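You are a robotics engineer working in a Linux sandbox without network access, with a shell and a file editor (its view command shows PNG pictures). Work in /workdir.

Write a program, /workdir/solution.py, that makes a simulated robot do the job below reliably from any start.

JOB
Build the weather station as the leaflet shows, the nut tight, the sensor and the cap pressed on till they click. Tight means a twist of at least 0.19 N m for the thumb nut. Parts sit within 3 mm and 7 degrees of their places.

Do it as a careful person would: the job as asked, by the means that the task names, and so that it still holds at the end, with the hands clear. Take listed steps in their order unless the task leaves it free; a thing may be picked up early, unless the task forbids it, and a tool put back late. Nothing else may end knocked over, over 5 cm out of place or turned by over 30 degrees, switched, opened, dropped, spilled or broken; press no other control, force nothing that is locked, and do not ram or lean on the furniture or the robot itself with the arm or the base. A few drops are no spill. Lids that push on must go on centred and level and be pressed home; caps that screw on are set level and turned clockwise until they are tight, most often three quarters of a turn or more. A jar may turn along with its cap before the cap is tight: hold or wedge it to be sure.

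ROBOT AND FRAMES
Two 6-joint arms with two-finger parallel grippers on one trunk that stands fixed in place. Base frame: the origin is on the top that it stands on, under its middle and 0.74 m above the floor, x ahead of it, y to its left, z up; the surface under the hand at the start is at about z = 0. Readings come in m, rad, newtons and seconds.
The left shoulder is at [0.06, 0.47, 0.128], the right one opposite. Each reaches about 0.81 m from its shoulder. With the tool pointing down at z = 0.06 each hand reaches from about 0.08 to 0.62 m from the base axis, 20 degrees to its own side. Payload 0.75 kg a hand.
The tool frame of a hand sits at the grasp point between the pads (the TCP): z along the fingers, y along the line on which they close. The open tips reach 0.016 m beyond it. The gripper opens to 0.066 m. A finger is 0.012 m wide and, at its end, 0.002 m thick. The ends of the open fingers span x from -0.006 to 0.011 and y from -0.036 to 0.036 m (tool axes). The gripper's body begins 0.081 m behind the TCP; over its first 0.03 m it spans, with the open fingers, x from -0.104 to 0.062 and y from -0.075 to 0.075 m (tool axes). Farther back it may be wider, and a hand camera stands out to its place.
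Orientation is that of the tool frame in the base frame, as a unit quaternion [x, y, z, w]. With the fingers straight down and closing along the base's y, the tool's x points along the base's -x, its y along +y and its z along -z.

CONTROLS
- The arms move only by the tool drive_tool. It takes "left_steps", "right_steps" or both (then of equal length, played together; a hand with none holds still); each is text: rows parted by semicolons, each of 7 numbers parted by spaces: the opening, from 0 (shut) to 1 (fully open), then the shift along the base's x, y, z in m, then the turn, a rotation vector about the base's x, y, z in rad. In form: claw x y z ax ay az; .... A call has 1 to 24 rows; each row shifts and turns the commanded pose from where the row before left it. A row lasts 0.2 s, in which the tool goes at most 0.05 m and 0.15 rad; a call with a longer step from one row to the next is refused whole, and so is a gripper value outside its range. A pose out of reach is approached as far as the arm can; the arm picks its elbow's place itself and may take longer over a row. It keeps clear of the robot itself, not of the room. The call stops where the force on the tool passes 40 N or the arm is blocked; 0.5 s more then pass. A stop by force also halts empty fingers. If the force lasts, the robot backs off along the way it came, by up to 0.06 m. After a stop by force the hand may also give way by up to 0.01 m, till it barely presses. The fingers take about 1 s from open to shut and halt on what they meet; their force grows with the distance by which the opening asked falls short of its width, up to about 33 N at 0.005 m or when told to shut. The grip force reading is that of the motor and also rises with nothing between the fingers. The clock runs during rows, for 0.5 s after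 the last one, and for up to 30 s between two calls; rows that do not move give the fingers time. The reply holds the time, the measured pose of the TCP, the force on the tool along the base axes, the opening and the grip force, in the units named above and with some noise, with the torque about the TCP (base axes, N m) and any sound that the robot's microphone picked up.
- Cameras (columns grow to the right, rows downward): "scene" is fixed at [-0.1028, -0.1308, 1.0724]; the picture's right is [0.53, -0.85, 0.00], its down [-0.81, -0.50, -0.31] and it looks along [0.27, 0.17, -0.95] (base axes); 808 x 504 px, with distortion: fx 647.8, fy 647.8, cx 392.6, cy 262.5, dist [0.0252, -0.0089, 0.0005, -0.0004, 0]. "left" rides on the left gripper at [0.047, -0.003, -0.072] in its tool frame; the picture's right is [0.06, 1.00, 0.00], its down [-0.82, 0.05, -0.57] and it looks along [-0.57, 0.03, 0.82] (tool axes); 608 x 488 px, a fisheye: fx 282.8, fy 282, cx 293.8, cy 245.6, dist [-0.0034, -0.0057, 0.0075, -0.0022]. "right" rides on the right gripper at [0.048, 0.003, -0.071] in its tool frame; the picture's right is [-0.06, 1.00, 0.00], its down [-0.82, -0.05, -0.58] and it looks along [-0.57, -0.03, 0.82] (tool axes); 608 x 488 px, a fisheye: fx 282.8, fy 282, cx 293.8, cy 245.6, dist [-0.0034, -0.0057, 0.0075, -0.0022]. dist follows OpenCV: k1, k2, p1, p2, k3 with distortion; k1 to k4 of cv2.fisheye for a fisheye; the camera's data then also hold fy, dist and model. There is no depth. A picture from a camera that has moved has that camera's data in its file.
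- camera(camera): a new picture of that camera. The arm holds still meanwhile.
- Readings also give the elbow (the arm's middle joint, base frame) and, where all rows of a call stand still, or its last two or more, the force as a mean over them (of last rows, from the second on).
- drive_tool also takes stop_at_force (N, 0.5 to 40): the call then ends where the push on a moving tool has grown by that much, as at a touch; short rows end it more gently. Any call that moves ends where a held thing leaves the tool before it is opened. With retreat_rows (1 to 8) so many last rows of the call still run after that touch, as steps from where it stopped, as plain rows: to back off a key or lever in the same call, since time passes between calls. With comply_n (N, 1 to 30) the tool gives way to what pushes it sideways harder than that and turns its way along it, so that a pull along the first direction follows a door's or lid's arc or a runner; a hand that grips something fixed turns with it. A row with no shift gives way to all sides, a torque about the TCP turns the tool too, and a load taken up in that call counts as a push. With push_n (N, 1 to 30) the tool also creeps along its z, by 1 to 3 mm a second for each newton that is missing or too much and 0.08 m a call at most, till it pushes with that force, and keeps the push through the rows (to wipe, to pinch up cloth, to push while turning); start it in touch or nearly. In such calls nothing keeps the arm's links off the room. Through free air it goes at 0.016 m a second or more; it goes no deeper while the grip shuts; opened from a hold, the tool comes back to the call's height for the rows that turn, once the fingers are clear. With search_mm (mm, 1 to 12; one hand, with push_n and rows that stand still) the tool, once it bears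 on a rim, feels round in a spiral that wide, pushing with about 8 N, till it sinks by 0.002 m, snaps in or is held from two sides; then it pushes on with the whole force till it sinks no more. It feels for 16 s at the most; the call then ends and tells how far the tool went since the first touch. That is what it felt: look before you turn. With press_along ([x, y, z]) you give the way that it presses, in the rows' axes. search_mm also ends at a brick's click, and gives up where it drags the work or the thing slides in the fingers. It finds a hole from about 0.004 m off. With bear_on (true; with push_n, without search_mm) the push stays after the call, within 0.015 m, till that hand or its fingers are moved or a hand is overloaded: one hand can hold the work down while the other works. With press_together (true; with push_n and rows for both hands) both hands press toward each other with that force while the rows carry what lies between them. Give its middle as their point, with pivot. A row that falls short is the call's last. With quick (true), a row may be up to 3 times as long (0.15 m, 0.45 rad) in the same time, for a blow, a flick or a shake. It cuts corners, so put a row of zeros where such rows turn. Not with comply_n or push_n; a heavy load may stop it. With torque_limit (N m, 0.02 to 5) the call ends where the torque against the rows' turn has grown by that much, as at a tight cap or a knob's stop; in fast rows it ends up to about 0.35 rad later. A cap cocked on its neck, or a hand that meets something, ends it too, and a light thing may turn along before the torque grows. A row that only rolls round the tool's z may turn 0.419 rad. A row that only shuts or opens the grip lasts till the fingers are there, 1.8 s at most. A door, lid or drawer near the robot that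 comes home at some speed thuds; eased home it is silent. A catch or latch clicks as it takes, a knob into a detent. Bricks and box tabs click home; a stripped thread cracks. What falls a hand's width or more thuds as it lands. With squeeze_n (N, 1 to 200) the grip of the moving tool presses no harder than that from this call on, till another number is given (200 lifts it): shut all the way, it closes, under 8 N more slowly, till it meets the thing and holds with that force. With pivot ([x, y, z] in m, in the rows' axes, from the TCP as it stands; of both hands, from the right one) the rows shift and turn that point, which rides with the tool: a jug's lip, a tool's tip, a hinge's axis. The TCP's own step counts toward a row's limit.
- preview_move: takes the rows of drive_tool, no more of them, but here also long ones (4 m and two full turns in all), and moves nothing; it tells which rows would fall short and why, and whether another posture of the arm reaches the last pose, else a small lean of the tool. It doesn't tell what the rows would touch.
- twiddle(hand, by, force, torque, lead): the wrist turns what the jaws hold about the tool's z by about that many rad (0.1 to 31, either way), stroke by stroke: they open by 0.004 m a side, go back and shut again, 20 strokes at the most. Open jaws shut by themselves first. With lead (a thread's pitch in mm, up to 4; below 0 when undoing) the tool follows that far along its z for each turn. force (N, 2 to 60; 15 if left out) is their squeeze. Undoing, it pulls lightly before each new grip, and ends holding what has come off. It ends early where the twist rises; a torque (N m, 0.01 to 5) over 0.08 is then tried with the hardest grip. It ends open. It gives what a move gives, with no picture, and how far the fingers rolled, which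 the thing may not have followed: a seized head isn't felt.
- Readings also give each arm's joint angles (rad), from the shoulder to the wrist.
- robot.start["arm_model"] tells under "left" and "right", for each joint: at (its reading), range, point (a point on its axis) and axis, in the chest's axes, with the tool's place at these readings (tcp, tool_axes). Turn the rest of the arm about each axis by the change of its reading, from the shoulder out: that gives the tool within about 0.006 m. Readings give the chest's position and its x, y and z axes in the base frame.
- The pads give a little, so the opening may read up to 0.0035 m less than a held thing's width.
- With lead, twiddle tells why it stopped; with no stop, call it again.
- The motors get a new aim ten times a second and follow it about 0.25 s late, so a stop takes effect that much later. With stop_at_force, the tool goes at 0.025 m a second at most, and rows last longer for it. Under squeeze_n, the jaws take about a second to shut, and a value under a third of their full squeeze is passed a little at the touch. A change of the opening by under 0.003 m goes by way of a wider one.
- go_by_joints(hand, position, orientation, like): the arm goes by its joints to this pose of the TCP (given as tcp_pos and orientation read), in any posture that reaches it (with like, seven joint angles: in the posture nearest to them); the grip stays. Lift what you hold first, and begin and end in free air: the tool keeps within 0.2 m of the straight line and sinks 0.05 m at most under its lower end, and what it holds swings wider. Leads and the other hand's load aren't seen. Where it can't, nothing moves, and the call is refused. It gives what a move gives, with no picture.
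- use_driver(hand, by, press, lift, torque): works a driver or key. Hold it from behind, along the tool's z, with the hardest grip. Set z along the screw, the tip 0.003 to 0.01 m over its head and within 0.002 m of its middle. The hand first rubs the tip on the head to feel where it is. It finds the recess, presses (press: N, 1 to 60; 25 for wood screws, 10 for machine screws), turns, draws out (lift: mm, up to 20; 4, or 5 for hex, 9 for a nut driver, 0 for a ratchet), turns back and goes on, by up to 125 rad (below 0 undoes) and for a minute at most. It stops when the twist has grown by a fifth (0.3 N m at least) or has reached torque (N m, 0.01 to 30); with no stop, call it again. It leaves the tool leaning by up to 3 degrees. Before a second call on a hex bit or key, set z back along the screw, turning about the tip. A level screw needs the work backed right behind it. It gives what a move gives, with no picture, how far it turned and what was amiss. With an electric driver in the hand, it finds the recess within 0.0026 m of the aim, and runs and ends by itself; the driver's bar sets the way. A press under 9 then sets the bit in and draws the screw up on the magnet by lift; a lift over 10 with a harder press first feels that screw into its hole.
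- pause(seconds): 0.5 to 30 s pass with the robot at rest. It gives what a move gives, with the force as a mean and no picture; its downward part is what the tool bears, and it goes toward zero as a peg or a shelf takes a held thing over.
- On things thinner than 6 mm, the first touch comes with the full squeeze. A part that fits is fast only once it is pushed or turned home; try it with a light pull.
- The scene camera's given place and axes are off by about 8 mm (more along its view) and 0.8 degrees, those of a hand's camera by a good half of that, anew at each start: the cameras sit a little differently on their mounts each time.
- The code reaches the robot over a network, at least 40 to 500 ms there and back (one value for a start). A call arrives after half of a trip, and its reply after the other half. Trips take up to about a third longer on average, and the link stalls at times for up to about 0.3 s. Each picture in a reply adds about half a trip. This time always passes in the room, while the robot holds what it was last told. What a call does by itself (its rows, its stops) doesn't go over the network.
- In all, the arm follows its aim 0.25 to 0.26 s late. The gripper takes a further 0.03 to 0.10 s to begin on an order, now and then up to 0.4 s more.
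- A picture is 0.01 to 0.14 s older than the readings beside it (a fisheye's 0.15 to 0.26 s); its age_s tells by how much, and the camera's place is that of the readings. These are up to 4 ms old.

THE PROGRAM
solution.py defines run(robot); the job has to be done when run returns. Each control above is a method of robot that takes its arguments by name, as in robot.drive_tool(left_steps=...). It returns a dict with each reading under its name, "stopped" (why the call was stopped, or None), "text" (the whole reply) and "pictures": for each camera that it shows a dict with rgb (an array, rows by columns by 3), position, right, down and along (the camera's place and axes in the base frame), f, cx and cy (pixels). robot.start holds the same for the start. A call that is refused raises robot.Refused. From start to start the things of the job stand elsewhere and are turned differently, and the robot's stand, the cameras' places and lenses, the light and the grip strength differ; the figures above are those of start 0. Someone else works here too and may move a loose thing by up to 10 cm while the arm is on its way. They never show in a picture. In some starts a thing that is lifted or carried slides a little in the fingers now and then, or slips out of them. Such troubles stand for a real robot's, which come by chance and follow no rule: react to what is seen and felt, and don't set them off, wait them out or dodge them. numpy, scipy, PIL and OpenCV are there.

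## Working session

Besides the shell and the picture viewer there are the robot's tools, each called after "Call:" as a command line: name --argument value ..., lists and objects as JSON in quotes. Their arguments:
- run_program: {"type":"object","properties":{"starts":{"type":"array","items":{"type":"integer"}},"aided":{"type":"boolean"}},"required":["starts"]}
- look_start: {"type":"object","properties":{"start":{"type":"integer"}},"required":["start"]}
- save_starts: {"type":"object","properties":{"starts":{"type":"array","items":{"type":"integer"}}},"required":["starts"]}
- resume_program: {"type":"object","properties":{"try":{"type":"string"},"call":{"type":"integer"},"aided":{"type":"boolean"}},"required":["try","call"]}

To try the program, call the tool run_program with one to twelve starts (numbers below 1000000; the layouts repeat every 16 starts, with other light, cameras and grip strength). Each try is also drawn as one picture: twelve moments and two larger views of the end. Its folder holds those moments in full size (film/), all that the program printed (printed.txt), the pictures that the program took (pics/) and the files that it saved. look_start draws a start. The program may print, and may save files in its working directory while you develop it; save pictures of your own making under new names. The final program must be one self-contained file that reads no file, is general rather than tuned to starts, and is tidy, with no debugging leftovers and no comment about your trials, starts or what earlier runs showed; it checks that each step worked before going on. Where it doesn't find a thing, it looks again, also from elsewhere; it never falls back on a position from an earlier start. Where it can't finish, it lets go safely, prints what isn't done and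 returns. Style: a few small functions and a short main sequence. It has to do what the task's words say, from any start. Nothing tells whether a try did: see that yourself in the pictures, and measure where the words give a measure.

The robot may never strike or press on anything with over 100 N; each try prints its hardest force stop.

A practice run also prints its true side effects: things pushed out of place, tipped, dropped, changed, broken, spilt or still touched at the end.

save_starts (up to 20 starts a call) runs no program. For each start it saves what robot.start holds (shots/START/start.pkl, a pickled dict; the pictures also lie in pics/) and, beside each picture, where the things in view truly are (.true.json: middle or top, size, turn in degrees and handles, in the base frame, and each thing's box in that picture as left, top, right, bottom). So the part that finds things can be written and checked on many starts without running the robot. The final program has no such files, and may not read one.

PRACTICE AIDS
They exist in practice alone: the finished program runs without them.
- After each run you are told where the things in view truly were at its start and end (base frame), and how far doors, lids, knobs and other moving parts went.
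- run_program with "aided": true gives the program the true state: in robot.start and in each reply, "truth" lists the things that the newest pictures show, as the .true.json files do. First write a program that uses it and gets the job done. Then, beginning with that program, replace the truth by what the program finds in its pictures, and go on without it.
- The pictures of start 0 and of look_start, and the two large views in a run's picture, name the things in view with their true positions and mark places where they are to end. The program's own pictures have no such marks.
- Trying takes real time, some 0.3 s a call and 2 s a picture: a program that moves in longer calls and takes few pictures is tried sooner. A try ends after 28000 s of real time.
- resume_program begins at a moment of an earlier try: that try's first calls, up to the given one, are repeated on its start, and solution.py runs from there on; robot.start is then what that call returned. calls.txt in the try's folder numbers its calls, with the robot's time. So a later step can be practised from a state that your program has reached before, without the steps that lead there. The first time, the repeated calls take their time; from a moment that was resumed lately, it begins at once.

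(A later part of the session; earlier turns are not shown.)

```bash
cd /workdir && cat src/40_fit.py src/42_find.py src/45_space.py
```

```text
# ---------------------------------------------------------------- fitting outlines

BRIGHT = np.ones(3) / 3
SHADES = {"white": [BRIGHT, -0.6 * BRIGHT], "metal": [BRIGHT, -BRIGHT], "crease": [BRIGHT, -BRIGHT],
          "black": [-BRIGHT], "grey": [-BRIGHT], "hole": [-BRIGHT],
          "green": [(-1.1, 1, -0.3)], "red": [(1, -1.3, 0)], "orange": [(1, -0.3, -0.9)], "blue": [(-1.2, 0, 1)],
          "yellow": [(0.5, 0.5, -1.1), BRIGHT / 2], "wood": [(0.9, 0.3, -1)]}


def hidden(view, points, bodies, own=None):
    """Which points lie behind another piece, or before one of their own piece's colour."""
    result = np.zeros(len(points), bool)
    for body in bodies:
        into = inverse(body.pose)
        eye, local = apply(into, view.camera[:3, 3]), apply(into, points)
        for solid in body.shape:
            if solid is not own:
                result |= solid.entered(eye, local) < (1e9 if own and solid.colour == own.colour else 1)
    return result


def visible_outline(view, body, bodies):
    """For each traced piece: its visible outline points, their normals, edges, a pixel's size and the edges' pixels."""
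    eye = view.camera[:3, 3]
    for solid in body.shape:
        if solid.traced:
            points, outward, along = solid.outline(apply(inverse(body.pose), eye))
            points, outward, along = apply(body.pose, points), outward @ body.pose[:3, :3].T, along @ body.pose[:3, :3].T
            pixel = length(points - eye) / view.focal
            probe = points + (1.5 * outward + 5 * unit(eye - points)) * pixel[:, None]
            keep = view.shows(view.pixels(points)) & ~hidden(view, probe, bodies + view.hands, solid)
            size = np.minimum(length(np.cross(along, unit(points - eye))) / pixel, 6)
            if keep.any():
                yield solid, points[keep], outward[keep], along[keep], pixel[keep], size[keep]


def edges_across(view, colour, points, outward, along, pixel, reach):
    """Along each point's normal, by half pixels: where the colour ends, in pixels outward, and how sharply, or 0."""
    steps = np.arange(-reach - 1, reach + 1.1, 0.5)
    line = points[:, None] + outward[:, None] * (pixel[:, None] * steps)[..., None]
    colours = np.mean([sample(view.rgb, view.pixels(line + along[:, None] * s)) for s in (-0.3, 0.3)], axis=0)
    colours = cv2.GaussianBlur(colours, (5, 1), 1.1)
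    drop = np.max((colours[:, :-2] - colours[:, 2:]) @ np.transpose(SHADES[colour]), axis=2)
    before, peak, after = drop[:, :-2], drop[:, 1:-1], drop[:, 2:]
    fine = np.clip(0.25 * (before - after) / np.minimum(before - 2 * peak + after, -1e-6), -0.25, 0.25)
    return steps[2:-2] + fine, peak * (peak >= np.maximum(np.maximum(before, after), 0))


def clearness(sharpness):
    return np.clip((sharpness - 2) / 6, 0, 1)


def best_shift(views, body, bodies, spread):
    """The shift of the body that puts most of its outline on edges."""
    reaches = np.ceil(2.5 * spread / (0.8 * MM))
    shifts = np.stack(np.meshgrid(*[np.arange(-n, n + 1) * 0.8 * MM for n in reaches]), axis=-1).reshape(-1, 3)
    odds = length(shifts / spread)
    shifts, odds, votes, total = shifts[odds < 3], odds[odds < 3], 0, 15
    for view in views:
        for solid, points, outward, along, pixel, size in visible_outline(view, body, bodies):
            reach = int(length(shifts).max() / pixel.min()) + 2
            sharpness = edges_across(view, solid.colour, points, outward, along, pixel, reach)[1]
            worth = clearness(sharpness) + 0.5 * clearness(sharpness / 4)
            worth = sum(cv2.dilate(worth, np.ones((1, 2 * round(w / pixel.mean()) + 1))) for w in (0.8 * MM, 1.6 * MM)) / 2
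            index = np.rint(shifts @ (2 * outward.T / pixel)).astype(int) + 2 * reach
            votes, total = votes + worth[np.arange(len(points)), index] @ size, total + size.sum()
    return shifts[np.argmax(votes / total - 0.02 * odds ** 2)]


def outline_misses(view, body, bodies, reach):
    """Per outline point: its miss in pixels, the edge's clearness, its length and its slopes for a step of the body."""
    rows = [np.zeros((0, 9))]
    for solid, points, outward, along, pixel, size in visible_outline(view, body, bodies):
        span = np.clip(round(reach / pixel.mean()), 2, 25)
        misses, sharpness = edges_across(view, solid.colour, points, outward, along, pixel, span)
        best = np.arange(len(points)), np.argmax(np.sqrt(sharpness) * np.exp(-0.7 * (misses / span) ** 2), axis=1)
        slopes = np.hstack([outward, np.cross(points - body.pose[:3, 3], outward)]) / pixel[:, None]
        rows.append(np.column_stack([misses[best], clearness(sharpness[best]), size, slopes]))
    rows = np.vstack(rows)
    return rows[:, 0], rows[:, 1], rows[:, 2], rows[:, 3:]


def fit(views, spreads, others=(), reach=None, play=0.5 * MM):
    """Moves bodies till their outlines lie on the pictures' edges, and notes how much of each does.

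    spreads gives for each body how far off its pose may be, along and about the base's axes.
    Edges are sought within reach, else by a vote. Each camera but the last may give way by about play.
    """
    bodies = list(spreads)
    priors, cameras = [body.pose for body in bodies], [view.camera for view in views]
    plays = [[play if view is not views[-1] else 1e-6] * 3 for view in views]
    stiffness = np.concatenate([*spreads.values(), *plays]) ** -2.0
    for body in () if reach else bodies:
        body.pose = shifted(body.pose, best_shift(views, body, bodies + list(others), spreads[body][:3]))
    for span in np.r_[np.geomspace(reach or 2 * MM, 0.8 * MM, 5), 0.6 * MM, 0.6 * MM]:
        strayed = [step_between(prior, body.pose) for prior, body in zip(priors, bodies)]
        strayed += [view.camera[:3, 3] - camera[:3, 3] for camera, view in zip(cameras, views)]
        system, pull = np.diag(stiffness), -stiffness * np.concatenate(strayed)
        for b, body in enumerate(bodies):
            good = body.seen = 0
            for v, view in enumerate(views):
                miss, clear, size, slopes = outline_misses(view, body, bodies + list(others), span)
                scale = max(0.8, 0.5 * span * view.focal / length(body.pose[:3, 3] - view.camera[:3, 3]))
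                slopes = np.hstack([slopes, -slopes[:, :3]])
                weighted = slopes.T * (0.3 * clear * size / (1 + (miss / scale) ** 2) ** 2 / scale)
                index = np.r_[6 * b + np.arange(6), 6 * len(bodies) + 3 * v + np.arange(3)]
                system[np.ix_(index, index)] += weighted @ slopes
                pull[index] += weighted @ miss
                good, body.seen = good + np.sum(size * clear * (abs(miss) < 1.2)), body.seen + size.sum()
            body.match = good / max(body.seen, 15)
        change = np.linalg.solve(system, pull)
        for body, step in zip(bodies, change[:6 * len(bodies)].reshape(-1, 6)):
            body.pose = stepped(body.pose, step)
        for view, step in zip(views, change[6 * len(bodies):].reshape(-1, 3)):
            view.camera = shifted(view.camera, step)
    for view, camera in zip(views, cameras):
        view.camera = camera


def spread(across, up, lean, spin):
    """How far off a pose may be, in mm and degrees."""
    return np.array([across * MM, across * MM, up * MM, lean * DEG, lean * DEG, spin * DEG])


# ---------------------------------------------------------------- finding things on the table

CELL = 1.6 * MM
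TABLE_GRID = np.stack(np.meshgrid(np.arange(-0.18, 0.74, CELL), np.arange(-0.58, 0.58, CELL), indexing="ij"), axis=-1)
PAINT = {"table": (170, 170, 170), "metal": (165, 165, 165), "white": (222, 217, 217), "crease": (222, 217, 217), "grey": (110, 110, 110),
         "black": (40, 40, 40), "hole": (60, 50, 45), "green": (75, 150, 95), "yellow": (205, 170, 80),
         "blue": (70, 120, 205), "red": (195, 65, 65), "orange": (230, 145, 70), "wood": (220, 200, 165)}
HUES = np.float32([[0.33, 0.33, 0.33], [1.6, -1.6, 0], [0.6, 0.6, -1.2]])
UPRIGHT, ON_FACE, ON_SIDE, UPSIDE_DOWN = (turn(np.array(v) * DEG) for v in ([0, 0, 0], [90, 0, 0], [0, 90, 0], [180, 0, 0]))


def rests(axes, yaws=(0,)):
    return [turn(yaw * DEG * Z) @ axes for yaw in yaws]


ALL_ROUND = range(0, 360, 30)
RESTS = {"board": rests(UPRIGHT, range(-108, -71, 3)),
         "foot": rests(UPRIGHT, range(0, 360, 20)),
         "louvre": rests(UPRIGHT),
         "roof": rests(UPRIGHT),
         "hub": rests(UPRIGHT, range(0, 120, 20)),
         "cup": rests(turn(-10.5 * DEG * Y) @ ON_FACE, range(0, 360, 12)),
         "bearing": rests(UPRIGHT),
         "nut": rests(UPRIGHT),
         "cap": rests(UPRIGHT) + rests(ON_FACE, ALL_ROUND),
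         "sensor": rests(UPRIGHT, range(0, 180, 30)) + rests(ON_FACE, ALL_ROUND)}
PARTS = {"foot": 1, "louvre": 4, "roof": 1, "hub": 1, "cup": 3, "bearing": 1, "nut": 1, "cap": 1, "sensor": 1}
TALL = ("post", "stand", "leaflet")
BOARD_TOP = 11 * MM


def in_hues(image):
    return cv2.GaussianBlur((np.float32(image) - np.float32(PAINT["table"])) @ HUES.T, (0, 0), 0.7)


def table_maps(views, things):
    """The table seen from above, made of the three best views of each place: their median, and the darkest, without glints."""
    layers = np.full((3, *TABLE_GRID.shape[:2], 3), PAINT["table"], np.uint8)
    worths, size = np.zeros(layers.shape[:3], np.float32), TABLE_GRID.shape[1::-1]
    coarse = cv2.resize(TABLE_GRID, (size[0] // 5, size[1] // 5))
    coarse = np.dstack([coarse, 13 * MM + BOARD_TOP * on_board(coarse, things, 12 * MM)])
    for view in views:
        pixels, ways = cv2.resize(np.float32(view.pixels(coarse)), size), view.camera[:3, 3] - coarse
        seen = sample(view.open_area([thing for thing in things if thing.kind in TALL], 4), pixels)
        worth, colours = cv2.resize(np.float32(ways[..., 2] / length(ways) ** 1.5), size) * seen, sample(view.rgb, pixels)
        ground = np.median(colours[worth >= 0.5 * worth.max()][::9], axis=0)
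        colours = cv2.transform(colours, np.diag(PAINT["table"] / np.maximum(ground, 30)))
        cells = np.nonzero(worth > worths.min(axis=0))
        slot = worths[:, *cells].argmin(axis=0)
        layers[slot, *cells], worths[slot, *cells] = colours[cells], worth[cells]
    best = np.take_along_axis(layers, worths.argmax(axis=0)[None, ..., None], axis=0)
    layers = np.float32(np.sort(np.where((worths > 0.6 * worths.max(axis=0))[..., None], layers, best), axis=0))
    wood = on_board(TABLE_GRID, things)
    if wood.any():
        layers[:, wood] *= PAINT["table"] / np.median(layers[1, wood], axis=0)
    return [in_hues(layers[1]), in_hues(layers[0])]


def on_board(points, things, margin=0.0):
    result = np.zeros(points.shape[:-1], bool)
    for board in of_kind(things, "board"):
        result |= np.all(abs((points[..., :2] - board.pose[:2, 3]) @ board.pose[:2, :2]) < np.array([0.12, 0.075]) + margin, axis=-1)
    return result


def of_kind(things, *kinds):
    return [thing for thing in things if thing.kind in kinds]


def top_view(body):
    """How the body looks in the table's map, and the cell of its origin in that picture."""
    corners = body.corners()[:, :2] / CELL
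    rim = 4 + 0.04 * body.radius / CELL
    low, high = np.floor(corners.min(axis=0) - rim).astype(int), np.ceil(corners.max(axis=0) + rim).astype(int)
    image = np.full((*(high - low) * 4, 3), PAINT["table"], np.uint8)
    for solid in sorted(body.shape, key=lambda solid: apply(body.pose, solid.corners)[:, 2].max()):
        points = (apply(body.pose, solid.corners)[:, :2] / CELL - low) * 4 + 1.5
        cv2.fillConvexPoly(image, cv2.convexHull(points[:, ::-1].round().astype(np.int32)), PAINT[solid.colour])
    return in_hues(cv2.resize(image, None, fx=0.25, fy=0.25, interpolation=cv2.INTER_AREA)), -low


def likely_poses(chart, kind, count):
    """Poses at which the map looks like a thing of this kind, each with its score."""
    for axes in RESTS[kind]:
        template, origin = top_view(Body(kind, pose(axes=axes)))
        size, evened = template.shape[1::-1], 0.3 if kind == "board" else 0.9
        template -= evened * template.mean(axis=(0, 1))
        mean, square = (cv2.blur(image, size, anchor=(0, 0)) for image in (chart, chart * chart))
        power, chart_power = np.mean(template ** 2) * 3, (square - evened * (2 - evened) * mean * mean) @ np.ones(3, np.float32)
        score = cv2.matchTemplate(chart, template, cv2.TM_CCORR) / np.prod(size)
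        score /= np.sqrt(power * (chart_power + 0.25 * power))[:len(score), :score.shape[1]]
        for _ in range(count):
            _, best, _, cell = cv2.minMaxLoc(score)
            cv2.circle(score, cell, min(size) // 2, 0, -1)
            yield best, pose([*TABLE_GRID[tuple(origin + cell[::-1])], 0], axes)


def best_views(views, body, things, count):
    middle = body.middle()
    clear = [view for view in views if view.shows(view.pixels(middle), 12) and not hidden(view, middle[None], view.hands + things)[0]]
    return sorted(clear, key=lambda view: length(view.camera[:3, 3] - middle) - 0.5 * view.camera[2, 3])[:count]


def resting(kind, frame, things):
    """A thing of this kind at this place, set down on the table or the board."""
    body = Body(kind, frame)
    return Body(kind, shifted(frame, (BOARD_TOP * on_board(body.middle(), things) - body.corners()[:, 2].min()) * Z))


def clashes(body, things):
    return any(length((thing.middle() - body.middle())[:2]) < 0.7 * max(thing.shape[0].radius, body.shape[0].radius)
               for thing in things if thing.kind == body.kind or thing.kind not in TALL + ("board",))


def find(views, charts, kind, count, things):
    """Up to count more things of this kind: the likeliest places in the maps are tried till outlines fit."""
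    peaks = sorted((peak for chart in charts for peak in likely_poses(chart, kind, PARTS.get(kind, 1) + 3)), key=lambda peak: -peak[0])
    found, tried = [], []
    for score, frame in peaks:
        body = resting(kind, frame, things)
        if len(found) < count and len(tried) < 30 and not clashes(body, things + found):
            near = [thing for thing in things if length(thing.middle() - body.middle()) < 0.15]
            flat = kind in ("board", "foot")
            fit(best_views(views, body, near, 8 if flat else 5), {body: spread(6, 5, 0.5 if flat else 12, 15)}, near,
                reach=(14 if kind == "board" else 7) * MM, play=0.3 * MM)
            tried.append(body)
            body.score, body.rank = score, len(tried)
            if body.match > 0.75:
                found.append(body)
    for body in sorted(tried, key=lambda body: -body.match):
        if len(found) < count and body.match > 0.55 and not clashes(body, things + found):
            found.append(body)
    return found


def find_leaflet(points):
    """The leaflet is the sloping plane that most points over the table lie on."""
    points = points[(abs(points[:, 2] - 0.16) < 0.12) & (length(points[:, :2] - [0.45, 0]) < 0.5)]
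    normals = np.array([turn(yaw * DEG * Z) @ turn(-LEAFLET_LEAN * X) @ -Y for yaw in range(-180, 180, 2)])
    counts = np.array([np.histogram(points @ normal, 100, (-1, 1))[0] for normal in normals])
    best, depth = np.unravel_index(counts.argmax(), counts.shape)
    guess = np.array([*-normals[best, :2], 0.02 * depth - 0.99]) / normals[best, 2]
    slopes, lying = plane_through(points, np.geomspace(0.04, 0.005, 6), guess)
    axes = turn((bearing_of(slopes) - np.pi / 2) * Z)
    middle = np.quantile(points[lying] @ axes[:, 0], [0.002, 0.998]).mean()
    return Body("leaflet", pose(axes @ [middle, -slopes[2] / length(slopes[:2]), 0], axes))


# ---------------------------------------------------------------- free space

ROOMY = 25 * MM
PALM = np.array([[52, 0, -80, 16], [32, 0, -87, 13], [-12, 0, -118, 33], [-52, 0, -126, 17], [0, 0, -158, 43], [0, 0, -200, 43],
                 *[[x, y, -94, 20] for x in (-11, 7) for y in (-28, 0, 28)],
                 *[[x, y, -88, 22] for x in (-11, 7) for y in (-61, 61)],
                 *[[x, y, z, 19] for x, z in ((-77, -120), (-97, -111)) for y in (-10, 10)]]) * MM
FINGER = np.array([[0.3, 1.8, 13, 2.4], [6.5, 1.8, 13, 2.4], [-1.5, 4, 5, 4.3], [6.7, 4, 5, 4.3], [-4.5, 7, -7, 6.5], [7.7, 7, -7, 6.5],
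                   [-8, 11, -22, 9.5], [9, 11, -22, 9.5], [-13, 17, -44, 15], [10, 17, -44, 15], [-2, 17, -66, 19]]) * MM


def hand_balls(gap):
    """Balls (x, y, z, radius) that fill the hand, in the tool's axes."""
    finger = FINGER + [0, gap / 2, 0, 0]
    return np.vstack([finger, finger * [1, -1, 1, 1], PALM])


def placed(frame, balls):
    return np.column_stack([apply(frame, balls[:, :3]), balls[:, 3]])


def rod(start, end, radii):
    return np.column_stack([np.linspace(start, end, len(radii)), np.array(radii) * MM])


def link_balls(hand, q):
    root, _, elbow, wrist, _, _ = chain(hand, q)[1]
    return np.vstack([rod(root, elbow, [75, 55, 45, 45, 50, 60]), rod(elbow, wrist, [60, 58, 50, 35, 35, 42, 45, 45])[1:-1]])


def ball_gap(first, second):
    return (cdist(first[:, :3], second[:, :3]) - first[:, 3:] - second[:, 3]).min(initial=ROOMY)


def body_gaps(balls, bodies):
    """The distance of each ball from the table and the bodies, up to ROOMY."""
    gaps = np.minimum(ROOMY, balls[:, 2] - balls[:, 3])
    apart = cdist([body.pose[:3, 3] for body in bodies], balls[:, :3]) - balls[:, 3]
    for body, distances in zip(bodies, apart):
        near = distances < body.radius + ROOMY
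        if near.any():
            local = (balls[near, :3] - body.pose[:3, 3]) @ body.pose[:3, :3]
            least = np.min([solid.distance(local) for solid in body.shape if solid.bulky], axis=0)
            gaps[near] = np.minimum(gaps[near], least - balls[near, 3])
    return gaps


def between(start, end, stride=0.05):
    return np.linspace(start, end, int(length((end - start) * [1, 1, 0.8, 0.5, 0.5, 0.3]) / stride) + 2)[1:]


def find_way(room, start, end):
    """Joint angles to pass on a way from start to end; room(q) tells how much room the arm has at q."""
    ends = [(q, room(q)) for q in (start, end)]

    def free(way, wanted):
        return all(room(q) > min(wanted, *(have + 0.04 * length(q - at) - 3 * MM for at, have in ends)) for q in way)

    if free(between(start, end), 0.9 * ROOMY):
        return [end]
    dice, trees = np.random.default_rng(0), ([[start]], [[end]])
    for boldness in np.linspace(0, 1, 200):
        via = start + (end - start) * np.clip(dice.uniform(-0.3, 1.3), 0, 1)
        via = np.clip(via + dice.normal([0, -0.6, -0.2, 0, 0, 0], [1, 0.7, 1, 1, 1, 1]) * (0.25 + 0.6 * boldness), *JOINT_RANGE)
        wanted, reached = (0.9 - 0.5 * boldness) * ROOMY, []
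        for tree in trees if free([via], wanted) else ():
            nearest = sorted(tree, key=lambda way: length(way[-1] - via) + 0.5 * len(way))[:2]
            way = next((way for way in nearest if free(between(way[-1], via), wanted)), None)
            if way:
                tree.append(way + [via])
                reached.append(way)
        if len(reached) == 2:
            return reached[0][1:] + [via] + reached[1][::-1]
    return None
```

```bash
cd /workdir && cat src/50_arm.py src/55_look.py
```

```text
# ---------------------------------------------------------------- driving an arm

OPEN = 66 * MM
STILL = np.zeros(6)


def pointing(yaw, tilt=0.0, roll=0.0):
    """The axes of a tool that points down, then leans by tilt toward the heading yaw."""
    return turn(yaw * Z) @ turn((np.pi - tilt) * Y) @ turn(roll * Z)


class Arm:
    """One arm. Its joints sag and stick, so it keeps count of its command and aims beyond its goals."""
    SAG = np.array([0, 2.75, 2.35, 10, 5, 0]) * 1e-3
    STICK = np.array([2.0, 2.8, 6.8, 2.3, 3.0, 2.0]) * 1e-3
    STICK_UNDER_WEIGHT = np.array([0, 1.55, 0, 0, 0, 0]) * 1e-3
    SOFTNESS = np.array([7, 7.0, 6.0, 22, 12, 15]) * 1e-3

    def __init__(self, robot, hand, things):
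        self.robot, self.hand, self.things = robot, hand, things
        self.model = ArmModel(hand)
        self.other = self.held = self.grip = None
        self.opening = OPEN
        self.note(robot.start)
        self.aim = self.felt_aim
        self.stated_mount = inverse(chain(hand, self.q)[0]) @ stated_camera(robot.start["pictures"][hand])

    def note(self, reply):
        read = pose(reply[f"{self.hand}_tcp_pos"], Rotation.from_quat(reply[f"{self.hand}_orientation"]).as_matrix())
        self.stand_at(joints_for(self.hand, read))
        self.gap, self.force = reply[f"{self.hand}_finger_gap"], np.array(reply[f"{self.hand}_wrist_force"])
        _, points, axes = chain(self.hand, self.q)
        torques = np.cross(axes, points[3] - points) @ self.force + axes @ reply[f"{self.hand}_ft_torque"]
        self.twist = -torques[5]
        self.felt_aim = chain(self.hand, self.beyond(self.q, 0) - self.SOFTNESS * torques)[0]

    def stand_at(self, q):
        self.q, self.tool = q, self.model.tool(q)
        if self.held:
            self.held.pose = self.tool @ self.grip

    def beyond(self, q, senses):
        """The joint angles to ask for so that joints turning in these senses come to rest at q."""
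        weight = weight_torques(*chain(self.hand, q))
        return q - self.SAG * weight + senses * (self.STICK + self.STICK_UNDER_WEIGHT * abs(weight))

    def drive(self, steps, **options):
        """Plays these rows. A stop or a push changes the command, which is then read from the force."""
        rows = [" ".join(f"{value:.6f}" for value in (self.opening / OPEN, *step)) for step in steps]
        self.aim = functools.reduce(stepped, steps, self.aim)
        for first in range(0, len(rows), 24):
            reply = self.robot.drive_tool(**{f"{self.hand}_steps": ";".join(rows[first:first + 24])}, **options)
            self.note(reply)
            self.other.note(reply)
            if reply["stopped"]:
                break
        trust = 1 if reply["stopped"] or "push_n" in options or "out of reach" in reply["text"] else 0.12
        self.aim = stepped(self.aim, trust * step_between(self.aim, self.felt_aim))
        if reply["stopped"] and not options:
            raise Trouble(f"the {self.hand} arm was stopped: {reply['stopped']}")
        return reply

    def open_to(self, opening):
        self.opening = min(opening, OPEN)
        self.drive([STILL, STILL])

    def follow(self, way, pace=45 * MM, **options):
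        """Passes these joint angles, then slackens the command so that the joints do not creep on."""
        senses = np.tanh(np.diff([self.q, *way], axis=0) / 0.002)
        aims, steps = [joints_for(self.hand, self.aim), *map(self.beyond, way, senses)], []
        for start, end in zip(aims, aims[1:]):
            for count in itertools.count(2):
                tools = [chain(self.hand, q)[0] for q in np.linspace(start, end, count)]
                part = np.array([step_between(a, b) for a, b in zip(tools, tools[1:])])
                if length(part[:, :3]).max() < pace and length(part[:, 3:]).max() < 3 * pace:
                    steps += list(part)
                    break
        slacken = step_between(tools[-1], chain(self.hand, self.beyond(way[-1], 0))[0])
        return self.drive(steps + [STILL, STILL, slacken], **options)

    def slide(self, *tools, pace=10 * MM):
        """Goes to these poses in straight lines."""
        way = []
        for start, end in zip((self.tool, *tools), tools):
            step = step_between(start, end)
            shares = np.linspace(0, 1, int(length(step[:3]) / (16 * MM)) + 2)[1:]
            way += [self.model.joints(stepped(start, share * step)) for share in shares]
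        if abs(np.diff([self.q, *way], axis=0)).max() > 0.8:
            raise Trouble(f"the {self.hand} arm cannot follow a straight line there")
        return self.follow(way, pace)

    def settle(self, tool, across, up, point=np.zeros(3)):
        """Corrects till this point of the tool is where the pose puts it, with as few of the coarse joints as will do."""
        allowed = np.array([across, across, up, *[1.2 * DEG] * 3])
        for _ in range(8):
            miss = step_between(self.tool @ pose(point), tool @ pose(point)) / allowed
            say("settle", (miss * allowed)[:3] / MM, (miss * allowed)[3:] / DEG)  #dev
            if max(length(miss[:2]), *abs(miss[2:])) < 1:
                break
            _, points, axes = chain(self.hand, self.q)
            slopes = np.hstack([np.cross(axes, apply(self.tool, point) - points), axes]) / allowed
            for coarse in ((0, 0, 0), (0, 0, 1), (1, 0, 0), (0, 1, 0), (0, 1, 1), (1, 1, 1)):
                change = np.linalg.lstsq(slopes.T * [*coarse, 1, 1, 1], miss)[0]
                if length(miss - change @ slopes) < 0.7:
                    break
            goal = self.q + change
            self.follow([goal])
            short = (goal - self.q) * [*coarse, 1, 1, 1]
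            say("   used", coarse, change * 1000, short * 1000)  #dev
            if length((short @ slopes * allowed)[:3]) > 10 * MM:
                break
            self.aim = chain(self.hand, self.beyond(goal - short + np.clip(short / 2, -0.002, 0.002), 0))[0]

    def pressing(self, force):
        """The joint angles to make for so that the fingertips, held where they are, press down with this force."""
        _, points, axes = chain(self.hand, self.q)
        return self.q - force * self.SOFTNESS * np.cross(axes, apply(self.tool, PAD) - points)[:, 2]

    def balls(self, q=None, gap=None):
        """The balls that fill the hand with what it holds, and those of the links."""
        q = self.q if q is None else q
        balls = hand_balls(self.gap if gap is None else gap)
        if self.held:
            balls = np.vstack([balls, placed(self.grip, self.held.balls())])
        return placed(self.model.tool(q), balls), link_balls(self.hand, q)

    def room(self, q, others=np.zeros((0, 4))):
        """How far the arm is at these joint angles from the things, itself and the other balls."""
        hand, links = self.balls(q)
        whole = np.vstack([hand, links[3:]])
        return min(body_gaps(whole, [thing for thing in self.things if thing is not self.held]).min(),
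                   ball_gap(hand, links[:8]), ball_gap(whole, others))

    def strain(self, tool, gap, bodies):
        """How awkward a pose is among these bodies: 0 with room all round, infinite if it cannot be taken."""
        if slack(joints_for(self.hand, tool)) < -0.2:
            return np.inf
        q = self.model.joints(tool, 2)
        if slack(q) < 0:
            return np.inf
        hand, links = placed(tool, hand_balls(gap)), link_balls(self.hand, q)
        whole = np.vstack([hand, links[3:]])
        gaps, far = body_gaps(whole, bodies), np.minimum(abs((whole[:, :3] - tool[:3, 3]) @ tool[:3, 2] - 13 * MM), 0.1)
        if np.any(gaps < 0.06 * far - 1.5 * MM) or ball_gap(hand, links[:8]) < 5 * MM:
            return np.inf
        return np.sum(np.maximum(1 - gaps / (3 * MM + 0.2 * far), 0) ** 2) + 2 * max(1 - slack(q) / 0.35, 0) ** 2

    def way_to(self, q, others):
        return find_way(lambda at: self.room(at, others), self.q, q)

    def travel(self, tool):
        """Goes to this pose by a free way; the other arm steps aside if it has to."""
        q = self.model.joints(tool)
        others = np.vstack(self.other.balls())
        way = self.way_to(q, others) if ball_gap(np.vstack(self.balls(q)), others) > 10 * MM else None
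        if way is None and not self.other.held:
            self.other.withdraw()
            way = self.way_to(q, np.vstack(self.other.balls()))
        if way is None or slack(q) < -0.1:
            raise Trouble(f"the {self.hand} arm finds no free way")
        self.follow(way)

    def withdraw(self):
        """Goes back to the arm's own side."""
        way = self.way_to(self.model.joints(survey_pose(self.hand, *REST)), np.vstack(self.other.balls()))
        if way is None:
            raise Trouble(f"the {self.hand} arm finds no way back")
        self.follow(way)

    def sweep(self, tools):
        """The balls that fill the arm at these poses."""
        return np.vstack([balls for tool in tools for balls in self.balls(self.model.joints(tool), OPEN)])

    def claim(self, tools):
        """Has the other arm keep clear of these poses."""
        if ball_gap(self.sweep(tools), np.vstack(self.other.balls())) < 15 * MM:
            self.other.withdraw()

    def look(self):
        picture = self.robot.camera(camera=self.hand)["pictures"][self.hand]
        self.stand_at(joints_for(self.hand, stated_camera(picture) @ inverse(self.stated_mount)))
        view = View(picture, self.model, self.q, self.gap)
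        view.hands.append(fingers(self.other.tool, self.other.gap))
        view.n = self.robot.n  #dev
        return view


def stated_camera(picture):
    axes = Rotation.from_matrix(np.transpose([picture["right"], picture["down"], picture["along"]]))
    return pose(picture["position"], axes.as_matrix())


def slack(q):
    """How far the joints are from the ends of their ranges."""
    return min((q - JOINT_RANGE[0]).min(), (JOINT_RANGE[1] - q).min())


# ---------------------------------------------------------------- looking

# Poses of the left tool: x, y, z, then yaw, tilt and roll in degrees. The right tool takes their mirror images.
REST = (0.27, 0.38, 0.24, 10, 0, 0)
SURVEY = [(0.30, 0.30, 0.25, 0, 0, 0), (0.30, 0.44, 0.22, -15, -10, 0), (0.30, 0.42, 0.13, 55, 35, 0),
          (0.22, 0.31, 0.22, 135, -15, 0), (0.07, 0.22, 0.23, 120, -20, 0), (-0.02, 0.20, 0.24, 130, 5, 0),
          (0.10, 0.21, 0.24, 20, 10, 0), (0.19, 0.15, 0.25, 60, -25, 0), (0.27, 0.05, 0.25, 20, 25, 0),
          (0.33, 0.19, 0.26, 10, -22, 0), (0.30, 0.14, 0.29, 35, 70, 75), (0.29, 0.15, 0.29, 75, 65, -70),
          (0.27, 0.15, 0.25, 115, 20, 0), (0.30, 0.24, 0.24, -50, 15, 0), (0.22, 0.29, 0.15, 20, 30, 0)]


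def survey_pose(hand, x, y, z, yaw, tilt, roll):
    return pose([x, y * SIDE[hand], z], pointing(-SIDE[hand] * yaw * DEG, tilt * DEG, SIDE[hand] * roll * DEG))


def look_all_round(arms):
    views = []
    for arm in sorted(arms, key=lambda arm: -abs(arm.tool[1, 3])):
        arm.withdraw()
    for arm in arms:
        for row in SURVEY:
            if arm.room(arm.model.joints(survey_pose(arm.hand, *row))) > 10 * MM:
                arm.travel(survey_pose(arm.hand, *row))
                views.append(arm.look())
    return views


def survey(arms):
    """Calibrates the arms and finds all that is on the table."""
    things, models = arms[0].things, [arm.model for arm in arms]
    things.append(Body("unseen", pose()))
    views = look_all_round(arms)
    matches = match_views(views)
    if calibrate(models, views, matches) > 0.002:
        raise Trouble("the cameras could not be calibrated")
    level(models, views, landmarks(views, matches))
    things[-1] = find_leaflet(landmarks(views, matches))
    things += find(views, table_maps(views, things), "board", 1, things)
    charts = table_maps(views, things)
    for kind in PARTS:
        things += find(views, charts, kind, PARTS[kind], things)
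    for arm in arms:
        arm.tool = arm.model.tool(arm.q)


def viewpoint(point, azimuth, elevation, distance, squint):
    """The tool's pose whose camera sees the point from this direction, by squint off the line of the fingers."""
    axes = pointing(azimuth + np.pi, np.pi / 2 - elevation - squint)
    eye = point + distance * (np.cos(elevation) * heading(azimuth) + np.sin(elevation) * Z)
    return pose(eye - axes @ CAMERA_MOUNT["left"][:3, 3], axes)


def eye_of(tool):
    return apply(tool, CAMERA_MOUNT["left"][:3, 3])


def in_sight(eye, points, balls, bodies):
    """The share of the points that neither the balls nor the bodies hide from the eye."""
    lines = points[:, None] + unit(eye - points)[:, None] * np.arange(5, 130, 4)[:, None] * MM
    probes = np.column_stack([lines.reshape(-1, 3), np.zeros(lines[..., 0].size)])
    gaps = np.minimum((cdist(probes[:, :3], balls[:, :3]) - balls[:, 3]).min(axis=1), body_gaps(probes, bodies))
    return np.mean(gaps.reshape(len(points), -1).min(axis=1) > 0)


def watch(worker, points, tools, elevation):
    """Takes the idle arm to where it sees the points across the worker's own view, clear of the worker's coming poses."""
    arm, middle = worker.other, points.mean(axis=0)
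    sweep, hand = worker.sweep([worker.tool, *tools]), placed(tools[0], hand_balls(worker.gap))
    bodies = [thing for thing in arm.things if thing is not worker.held]
    own = unit(eye_of(tools[0]) - middle)

    def flaw(tool):
        line = eye_of(tool) - middle
        return (2 * (unit(line) @ own) ** 2 + 2 * (np.arcsin(unit(line)[2]) - elevation) ** 2 + 6 * abs(length(line) - 0.14)
                + 0.25 * (tool is not arm.tool) + 9 * (angle_between(-unit(line), (tool @ CAMERA_MOUNT[arm.hand])[:3, 2]) > 0.6))

    choices = [viewpoint(middle, azimuth * DEG, elevation + rise * DEG, distance, squint * DEG) for azimuth in range(0, 360, 15)
               for rise in (-10, 0, 15) for distance in (0.14, 0.17, 0.21, 0.27) for squint in (5, 25, 45)]
    best, least = None, np.inf
    for tool in sorted([arm.tool] + choices, key=flaw):
        if flaw(tool) < least and slack(joints_for(arm.hand, tool)) > 0.05 and arm.room(arm.model.joints(tool, 2), sweep) > 18 * MM:
            blocked = 1 - in_sight(eye_of(tool), points, np.vstack([hand, placed(tool, hand_balls(arm.gap)[:2 * len(FINGER)])]), bodies)
            best, least = min((best, least), (tool, flaw(tool) + 3 * blocked), key=lambda choice: choice[1])
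    say("watch", least, best is arm.tool)  #dev
    if best is None:
        raise Trouble("there is no place to watch from")
    if best is not arm.tool:
        arm.travel(best)
```

```bash
cd /workdir && cat src/60_grasp.py src/70_build.py src/dev.py src/e8.py src/e9.py
```

```text
# ---------------------------------------------------------------- taking and carrying

PAD = np.array([3.4, 0, 11]) * MM
Plan = collections.namedtuple("Plan", "cost arm grip goal")


def side_grips(low, tilts, yaw=0, pad=PAD):
    """Tool poses in a part's axes whose fingertips come down to this height, each with its cost, by tilt."""
    grips = []
    for tilt, cost in tilts.items():
        axes = pointing(yaw * DEG, tilt * DEG)
        height = low + 4.2 * np.cos(tilt * DEG) + 5 * abs(np.sin(tilt * DEG))
        grips.append((cost, pose(height * MM * Z - axes @ pad, axes)))
    return grips


def cup_grips():
    """Tool poses that pinch a cup's arm from above and below, from either side."""
    grips = []
    for side, slant, roll in itertools.product((90, -90), (-20, -10, 0, 10, 20), (90, -90)):
        axes = pointing((side + slant) * DEG, 90 * DEG, roll * DEG)
        grips.append(((slant / 20) ** 2 + 1.5 * (axes[0, 0] > 0), pose(16.5 * MM * X - axes @ (PAD - 1.5 * MM * Z), axes)))
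    return grips


def spins(stride):
    return [turned(angle * DEG * Z) for angle in range(0, 360, stride)]


GRIPS = {"sensor": side_grips(8, {40: 0, 50: 0.1, 60: 0.4}, 90) + side_grips(7, {50: 1, 60: 1}, 90, PAD + 3 * MM * Z),
         "louvre": side_grips(1.2, {35: 0, 20: 0.3, 0: 0.8}),
         "roof": side_grips(1.2, {35: 0.1, 20: 0, 0: 0.5}),
         "nut": side_grips(5.5, {0: 0}, pad=PAD * [0.1, 0, 1]),
         "bearing": side_grips(1.2, {30: 0.5, 15: 0, 0: 0.2}),
         "hub": side_grips(7, {35: 0.2, 20: 0, 0: 0.3}),
         "cap": side_grips(10, {50: 1, 35: 0.3, 15: 0, 0: 0.2, 90: 2}),
         "foot": side_grips(150, {0: 0, 20: 0.1, 40: 0.3, 60: 0.6}),
         "cup": cup_grips()}
WIDTH = {"sensor": 14, "louvre": 56, "roof": 56, "nut": 25.4, "bearing": 21.6, "hub": 52, "cap": 13.4, "foot": 5.8, "cup": 4.2}
ALIKE = collections.defaultdict(lambda: spins(15), sensor=spins(180), cup=spins(360))


def gap_for(kind):
    return min(WIDTH[kind] * MM + 14 * MM, OPEN)


def backed(tool, distance):
    return shifted(tool, -distance * tool[:3, 2])


def raised(frame, height):
    return shifted(frame, height * Z)


def without(things, *bodies):
    return [thing for thing in things if thing not in bodies]


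def plan_move(arms, part, goals, rise):
    """The least awkward way to take the part and bring it down by rise onto one of the goals, or None."""
    bodies, gap, best = without(arms[0].things, part), gap_for(part.kind), Plan(np.inf, None, None, None)

    def easiest(arm, frames, grip, height):
        strains = [arm.strain(frame @ grip, gap, bodies) for frame in frames]
        strains = [s + arm.strain(raised(frame @ grip, height), gap, bodies) if s < best.cost else s for s, frame in zip(strains, frames)]
        return min(strains), frames[np.argmin(strains)]

    for (cost, grip), arm in itertools.product(sorted(GRIPS[part.kind], key=lambda entry: entry[0]), arms):
        taking, start = easiest(arm, [part.pose @ spin for spin in ALIKE[part.kind]], grip, 50 * MM)
        if cost + taking < best.cost:
            putting, goal = easiest(arm, goals, grip, rise)
            spin = inverse(part.pose) @ start
            best = min(best, Plan(cost + taking + putting, arm, spin @ grip, goal @ inverse(spin)), key=lambda plan: plan.cost)
    return best if best.arm else None


def like(frame, model, kind):
    """The frame, spun about its z to face as the model does if a thing of this kind is round."""
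    if len(ALIKE[kind]) < 3:
        return frame
    return frame @ turned(bearing_of(frame[:3, :3].T @ model[:3, 0]) * Z)


def take(part, plan):
    """Looks at the part from close by, grips it and lifts it."""
    arm, tool = plan.arm, part.pose @ plan.grip
    arm.opening = gap_for(part.kind)
    arm.claim([tool, raised(tool, 50 * MM)])
    arm.travel(backed(tool, 50 * MM))
    fit([arm.look()], {part: spread(3, 1, 2, 6)}, without(arm.things, part))
    if part.match < 0.4:
        arm.things.remove(part)
        raise Trouble(f"the {part.kind} is no longer where it was")
    tool = part.pose @ plan.grip
    arm.slide(backed(tool, 25 * MM))
    arm.slide(backed(tool, 3 * MM))
    arm.settle(tool, MM, 0.7 * MM, PAD)
    arm.open_to(0)
    say("gap", arm.gap / MM, WIDTH[part.kind])  #dev
    if not -5 < arm.gap / MM - WIDTH[part.kind] < 2:
        raise Trouble(f"the fingers missed the {part.kind}")
    arm.held, arm.grip = part, inverse(arm.tool) @ part.pose
    arm.grip[:3, 3] -= apply(arm.grip @ plan.grip, PAD)[1] * Y
    arm.slide(raised(arm.tool, 50 * MM))


def let_go(arm):
    """Opens the fingers and draws the hand back."""
    part, arm.held = arm.held, None
    arm.open_to(gap_for(part.kind))
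    arm.slide(backed(arm.tool, 45 * MM))


def measure(arm, base):
    """Fits the held part and what it goes onto in the pictures of both hands."""
    part, views = arm.held, [arm.other.look(), arm.look()]
    others = without(arm.things, part, base)
    fit(views, {part: spread(2.5, 2.5, 5, 5), base: spread(3, 1, 0.6, 4)}, others)
    arm.grip = inverse(arm.tool) @ part.pose
    if min(part.match, base.match) < 0.4:
        raise Trouble(f"the {part.kind} or the {base.kind} is not where it should be")


def tool_for(arm, goal):
    """The tool's pose that puts the held part at the goal."""
    return like(goal, arm.held.pose, arm.held.kind) @ inverse(arm.grip)


# ---------------------------------------------------------------- building

MAST_TOP = 172 * MM
SLOT = pose(np.array([0, -18.9, 19.5]) * MM)


def loose(arms, kind):
    parts = of_kind(arms[0].things, kind)
    if not parts:
        raise Trouble(f"no {kind} is in view")
    return parts


def bring(arms, kind, base, seats, rise, nose=np.zeros(3), elevation=20 * DEG):
    """Takes a part of this kind and holds it, measured and lined up, by rise over one of these seats on the base."""
    goals = [base.pose @ seat @ spin for seat in seats for spin in ALIKE[kind]]
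    plans = [(plan, part) for part in loose(arms, kind) if (plan := plan_move(arms, part, goals, rise + 15 * MM))]
    if not plans:
        raise Trouble(f"no hand can bring the {kind} to its place")
    plan, part = min(plans, key=lambda entry: entry[0].cost)
    arm, seat = plan.arm, inverse(base.pose) @ plan.goal
    say("plan", kind, arm.hand, plan.cost, np.arccos(-plan.grip[2, 2]) / DEG, arm.model.joints(part.pose @ plan.grip), arm.model.joints(plan.goal @ plan.grip))  #dev
    take(part, plan)
    tools = [raised(plan.goal @ plan.grip, height) for height in (rise + 15 * MM, rise / 2, 0)]
    arm.travel(tools[0])
    mouth = apply(raised(plan.goal, rise), nose)
    watch(arm, np.array([mouth - 2 * MM * Z, mouth + 12 * MM * Z]), tools + [backed(tools[-1], 45 * MM)], elevation)
    measure(arm, base)
    arm.slide(tool_for(arm, base.pose @ raised(seat, rise + 3 * MM)))
    measure(arm, base)
    arm.settle(tool_for(arm, base.pose @ raised(seat, rise)), 0.5 * MM, 1.5 * MM, apply(arm.grip, nose))
    return arm, seat


def check_seated(arm, part, base, seat):
    """Makes sure in both hands' pictures that the part sits in its seat; it then belongs to the base."""
    part.pose = like(base.pose @ seat, part.pose, part.kind)
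    fit([arm.other.look(), arm.look()], {part: spread(2, 4, 5, 5), base: spread(3, 1, 0.6, 4)}, without(arm.things, part, base))
    miss = inverse(base.pose @ seat) @ part.pose
    say("seated", part.kind, miss[:3, 3] / MM, angle_between(miss[:3, 2], Z) / DEG)  #dev
    if part.match < 0.4 or length(miss[:3, 3]) > 4 * MM:
        raise Trouble(f"the {part.kind} does not sit in its place")
    base.take_on(part, seat)
    arm.things.remove(part)


def mount_sensor(arms, foot):
    arm, seat = bring(arms, "sensor", foot, [SLOT], 8.5 * MM)
    part = arm.held
    measure(arm, foot)
    arm.settle(tool_for(arm, foot.pose @ raised(seat, 7 * MM)), 0.4 * MM, MM, arm.grip[:3, 3])
    save(arms, "over")  #dev
    reply = arm.drive([STILL] * 4, push_n=18, search_mm=3, press_along=[0, 0, -1])
    say("pushed", reply.get("heard"), arm.force, (inverse(foot.pose) @ part.pose)[:3, 3] / MM)  #dev
    reply = arm.drive([STILL] * 10, push_n=28, press_along=[0, 0, -1])
    say("pushed", reply.get("heard"), arm.force, (inverse(foot.pose) @ part.pose)[:3, 3] / MM)  #dev
    let_go(arm)
    check_seated(arm, part, foot, seat)


def thread_on(arms, foot, kind, height):
    arm, seat = bring(arms, kind, foot, [pose(height * Z)], MAST_TOP + 4 * MM - height)
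    for stop in np.linspace(MAST_TOP - 6 * MM - height, 0, int((MAST_TOP - height) / (14 * MM)) + 1):
        goal = tool_for(arm, foot.pose @ raised(seat, stop))
        arm.slide(goal, pace=5 * MM)
        lag = apply(inverse(foot.pose @ raised(seat, stop)), arm.held.pose[:3, 3])
        say("lower", (height + stop) / MM, lag / MM, arm.force)  #dev
        if lag[2] > 7 * MM:
            break
    return arm, seat


def stack(arms, foot, kind, height):
    arm, seat = thread_on(arms, foot, kind, height)
    part = arm.held
    measure(arm, foot)
    let_go(arm)
    check_seated(arm, part, foot, seat)


import pickle, time, os, sys, traceback, json
from PIL import Image
np.set_printoptions(precision=2,suppress=True,linewidth=200)
class Log:
    me=None
    def __init__(s,robot,n=0):
        s._r=robot; s.start=robot.start; s.Refused=robot.Refused; s.n=n; s.t=0; s.f=open('log.pkl','wb'); s.out=open('dev.txt','w'); s._put('start',{},robot.start); Log.me=s; os.makedirs('fits',exist_ok=True)
    def _put(s,name,kw,r):
        d={k:v for k,v in r.items() if k!='pictures'}; d['pics']=list(r.get('pictures',())); s.t=r.get('time_s',s.t); s.last=d if 'left_tcp_pos' in d else s.__dict__.get('last')
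        pickle.dump((s.n,name,kw,d),s.f); s.f.flush()
        extra=[l for l in r.get('text','').split('\n') if l and not l.startswith(('left_','right_','chest','time_s','left joints allow','right joints allow','stops so far'))]
        if name not in('camera','start') and extra: say('TEXT',name,{k:v for k,v in kw.items() if 'steps' not in k},' / '.join(extra)[:600])
    def __getattr__(s,name):
        def call(**kw):
            r=getattr(s._r,name)(**kw); s.n+=1; s._put(name,kw,r); return r
        return call
def say(*a):
    if Log.me: print(Log.me.n,*['%.2f'%v if isinstance(v,float) else v for v in a],file=Log.me.out,flush=True)
def _draw(v,bodies,others,out=300):
    O=[[v.pixels(o[1]) for o in visible_outline(v,b,list(bodies)+list(others))] for b in bodies]
    P=v.pixels(bodies[0].corners()); c=(P.max(0)+P.min(0))/2; half=min(250,max(40,(P.max(0)-P.min(0)).max()/2*1.3+15)); k=out/2/half
    im=cv2.warpAffine(v.rgb,np.array([[-k,0,out/2+k*c[0]],[0,-k,out/2+k*c[1]]]),(out,out),flags=cv2.INTER_CUBIC); im=(255*(im/255.)**.8).astype(np.uint8)
    for o,col in zip(O,[(255,0,255),(0,255,255),(255,255,0)]*3):
        for p in (c-np.vstack(o+[np.zeros((0,2))]))*k+out/2: cv2.circle(im,tuple(int(round(a)) for a in p),1 if k>2.5 else 0,col,-1)
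    cv2.putText(im,f"{v.n} {v.model.hand[0]} "+' '.join('%s %d'%(b.kind[:3],b.match*100) for b in bodies),(3,14),0,.45,(255,255,0)); return im
_fit=fit
def fit(views,spreads,others=(),**kw):
    before=[b.pose for b in spreads]; _fit(views,spreads,others,**kw); who=sys._getframe(1).f_code.co_name
    if Log.me and views and who not in('find','refit_tries'):
        B=list(spreads); rel=inverse(B[-1].pose)@B[0].pose
        say('fit',who,*[f'{b.kind} {b.match:.2f}/{b.seen:.0f} d{(step_between(p,b.pose)*[1e3,1e3,1e3,57.3,57.3,57.3]).round(1)}' for b,p in zip(B,before)],*(['rel',(rel[:3,3]*1e3).round(1),(rel[:2,2]/DEG).round(1),round(bearing_of(rel[:,0])/DEG)] if len(B)>1 else []))
        Image.fromarray(np.hstack([_draw(v,B,others) for v in views[-2:]])).save(f'fits/{Log.me.n:04d}.jpg',quality=88)
        with open('fits.pkl','ab') as f: pickle.dump((Log.me.n,who,[v.n for v in views],[(b.kind,p,b.pose) for b,p in zip(B,before)]),f)
def make_arms(robot):
    things=[Body('post',pose())]+[Body('stand',pose(shoulder(h)*[1,1,0])) for h in SIDE]
    L,R=arms=[Arm(robot,h,things) for h in SIDE]; L.other,R.other=R,L; return arms
def save(arms,step):
    th=arms[0].things; st=dict(Log.me.start); st['pictures']={k:{a:b for a,b in p.items() if a!='rgb'} for k,p in st['pictures'].items()}
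    pickle.dump(dict(step=step,n=Log.me.n,t=Log.me.t,start=st,last=Log.me.last,aims=[a.aim for a in arms],errors=[a.model.errors for a in arms],opening=[a.opening for a in arms],held=[(th.index(a.held),a.grip) if a.held else None for a in arms],
        things=[(b.kind,b.pose,[(s.colour,s.corners,s.traced) for s in b.shape[len(SHAPES[b.kind]):]]) for b in th]),open(f'state_{step}.pkl','wb')); say('SAVE',step,'t=%.0f cpu=%.0f'%(Log.me.t,time.process_time()))
def restore(robot):
    if robot.start.get('time_s',9)<5: return make_arms(Log(robot)),None
    F=open('/workdir/load.txt').read().split(); SS=[pickle.load(open('/workdir/runs/'+f.replace(':','/state_')+'.pkl','rb')) for f in F]
    S=min(SS,key=lambda S:length(np.array(S['last']['left_tcp_pos'])-robot.start['left_tcp_pos'])+length(np.array(S['last']['right_tcp_pos'])-robot.start['right_tcp_pos']) if 'left_tcp_pos' in robot.start else abs(S['t']-robot.start.get('time_s',0)))
    now=robot.start if 'left_tcp_pos' in robot.start else S['last']; log=Log(robot,S['n']); log.start=S['start']; log.last=now
    arms=make_arms(log); say('resumed',F[[s is S for s in SS].index(True)],(np.array(now['left_tcp_pos'])-S['last']['left_tcp_pos'])/MM,(np.array(now['right_tcp_pos'])-S['last']['right_tcp_pos'])/MM); th=arms[0].things
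    th[:]=[Body(k,p,SHAPES[k]+[Solid(c,P/MM,t) for c,P,t in e]) for k,p,e in S['things']]
    for a,e,o,h,aim in zip(arms,S['errors'],S['opening'],S['held'],S['aims']):
        a.model.errors=e; a.opening=o; a.aim=aim
        if h: a.held,a.grip=th[h[0]],h[1]
        a.note(now)
    return arms,S['step']
def run(robot):
    arms,step=restore(robot)
    if step is None: survey(arms); save(arms,0)
    say(' '.join('%s %d'%(b.kind,b.match*100) for b in arms[0].things[4:]))
    foot=of_kind(arms[0].things,'foot')[0]
    steps=[(mount_sensor,)]+[(stack,'louvre',(44.2+16*k)*MM) for k in range(4)]+[(stack,'roof',108.2*MM),(thread_on,'nut',124*MM)]
    for k,(f,*a) in enumerate(steps):
        try: f(arms,foot,*a); arms[0].drive([STILL]); save(arms,k+1)
        except Trouble as e:
            say('TROUBLE',e); print(k,e)
            for arm in arms:
                if arm.held: let_go(arm)
            if k: break
def rolled(q,a):
    return np.r_[q[:5],a]
def run(robot):
    arms,step=restore(robot); arm=[a for a in arms if a.held][0]; foot=of_kind(arm.things,'foot')[0]; nut=arm.held
    arm.slide(tool_for(arm,foot.pose@pose(130.5*MM*Z))); measure(arm,foot); arm.held=None
    T=arm.tool; arm.claim([T@turned(-a*Z) for a in np.linspace(0,5,9)])
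    for k in range(9):
        arm.open_to(.04); arm.follow([rolled(arm.q,-2.8)])
        fit([arm.other.look(),arm.look()],{nut:spread(4,1,1,5),foot:spread(4,1,.6,8)},without(arm.things,nut,foot))
        if nut.match<.6: break
        arm.drive([STILL]); save(arms,k)
        tool=like(pose(nut.pose[:3,3]),arm.tool@inverse(GRIPS['nut'][0][1]),'nut')@GRIPS['nut'][0][1]
        arm.settle(tool,MM,1.5*MM,11*MM*Z); arm.open_to(0)
        show=lambda r:say('t',r['time_s'],(inverse(foot.pose)@arm.tool)[:3,3]/MM,arm.tool[:2,2]/DEG,arm.q[5],arm.gap/MM,arm.force,arm.twist)
        q=arm.pressing(15); show(arm.follow([q]))
        for a in (0,2.8):
            r=arm.follow([rolled(q,a)],torque_limit=.15); show(r)
            if r['stopped']: break
        show(arm.follow([arm.pressing(-2)]))
        if r['stopped'] and (inverse(foot.pose)@nut.pose)[2,3]<.126: break
    save(arms,'snug')
```

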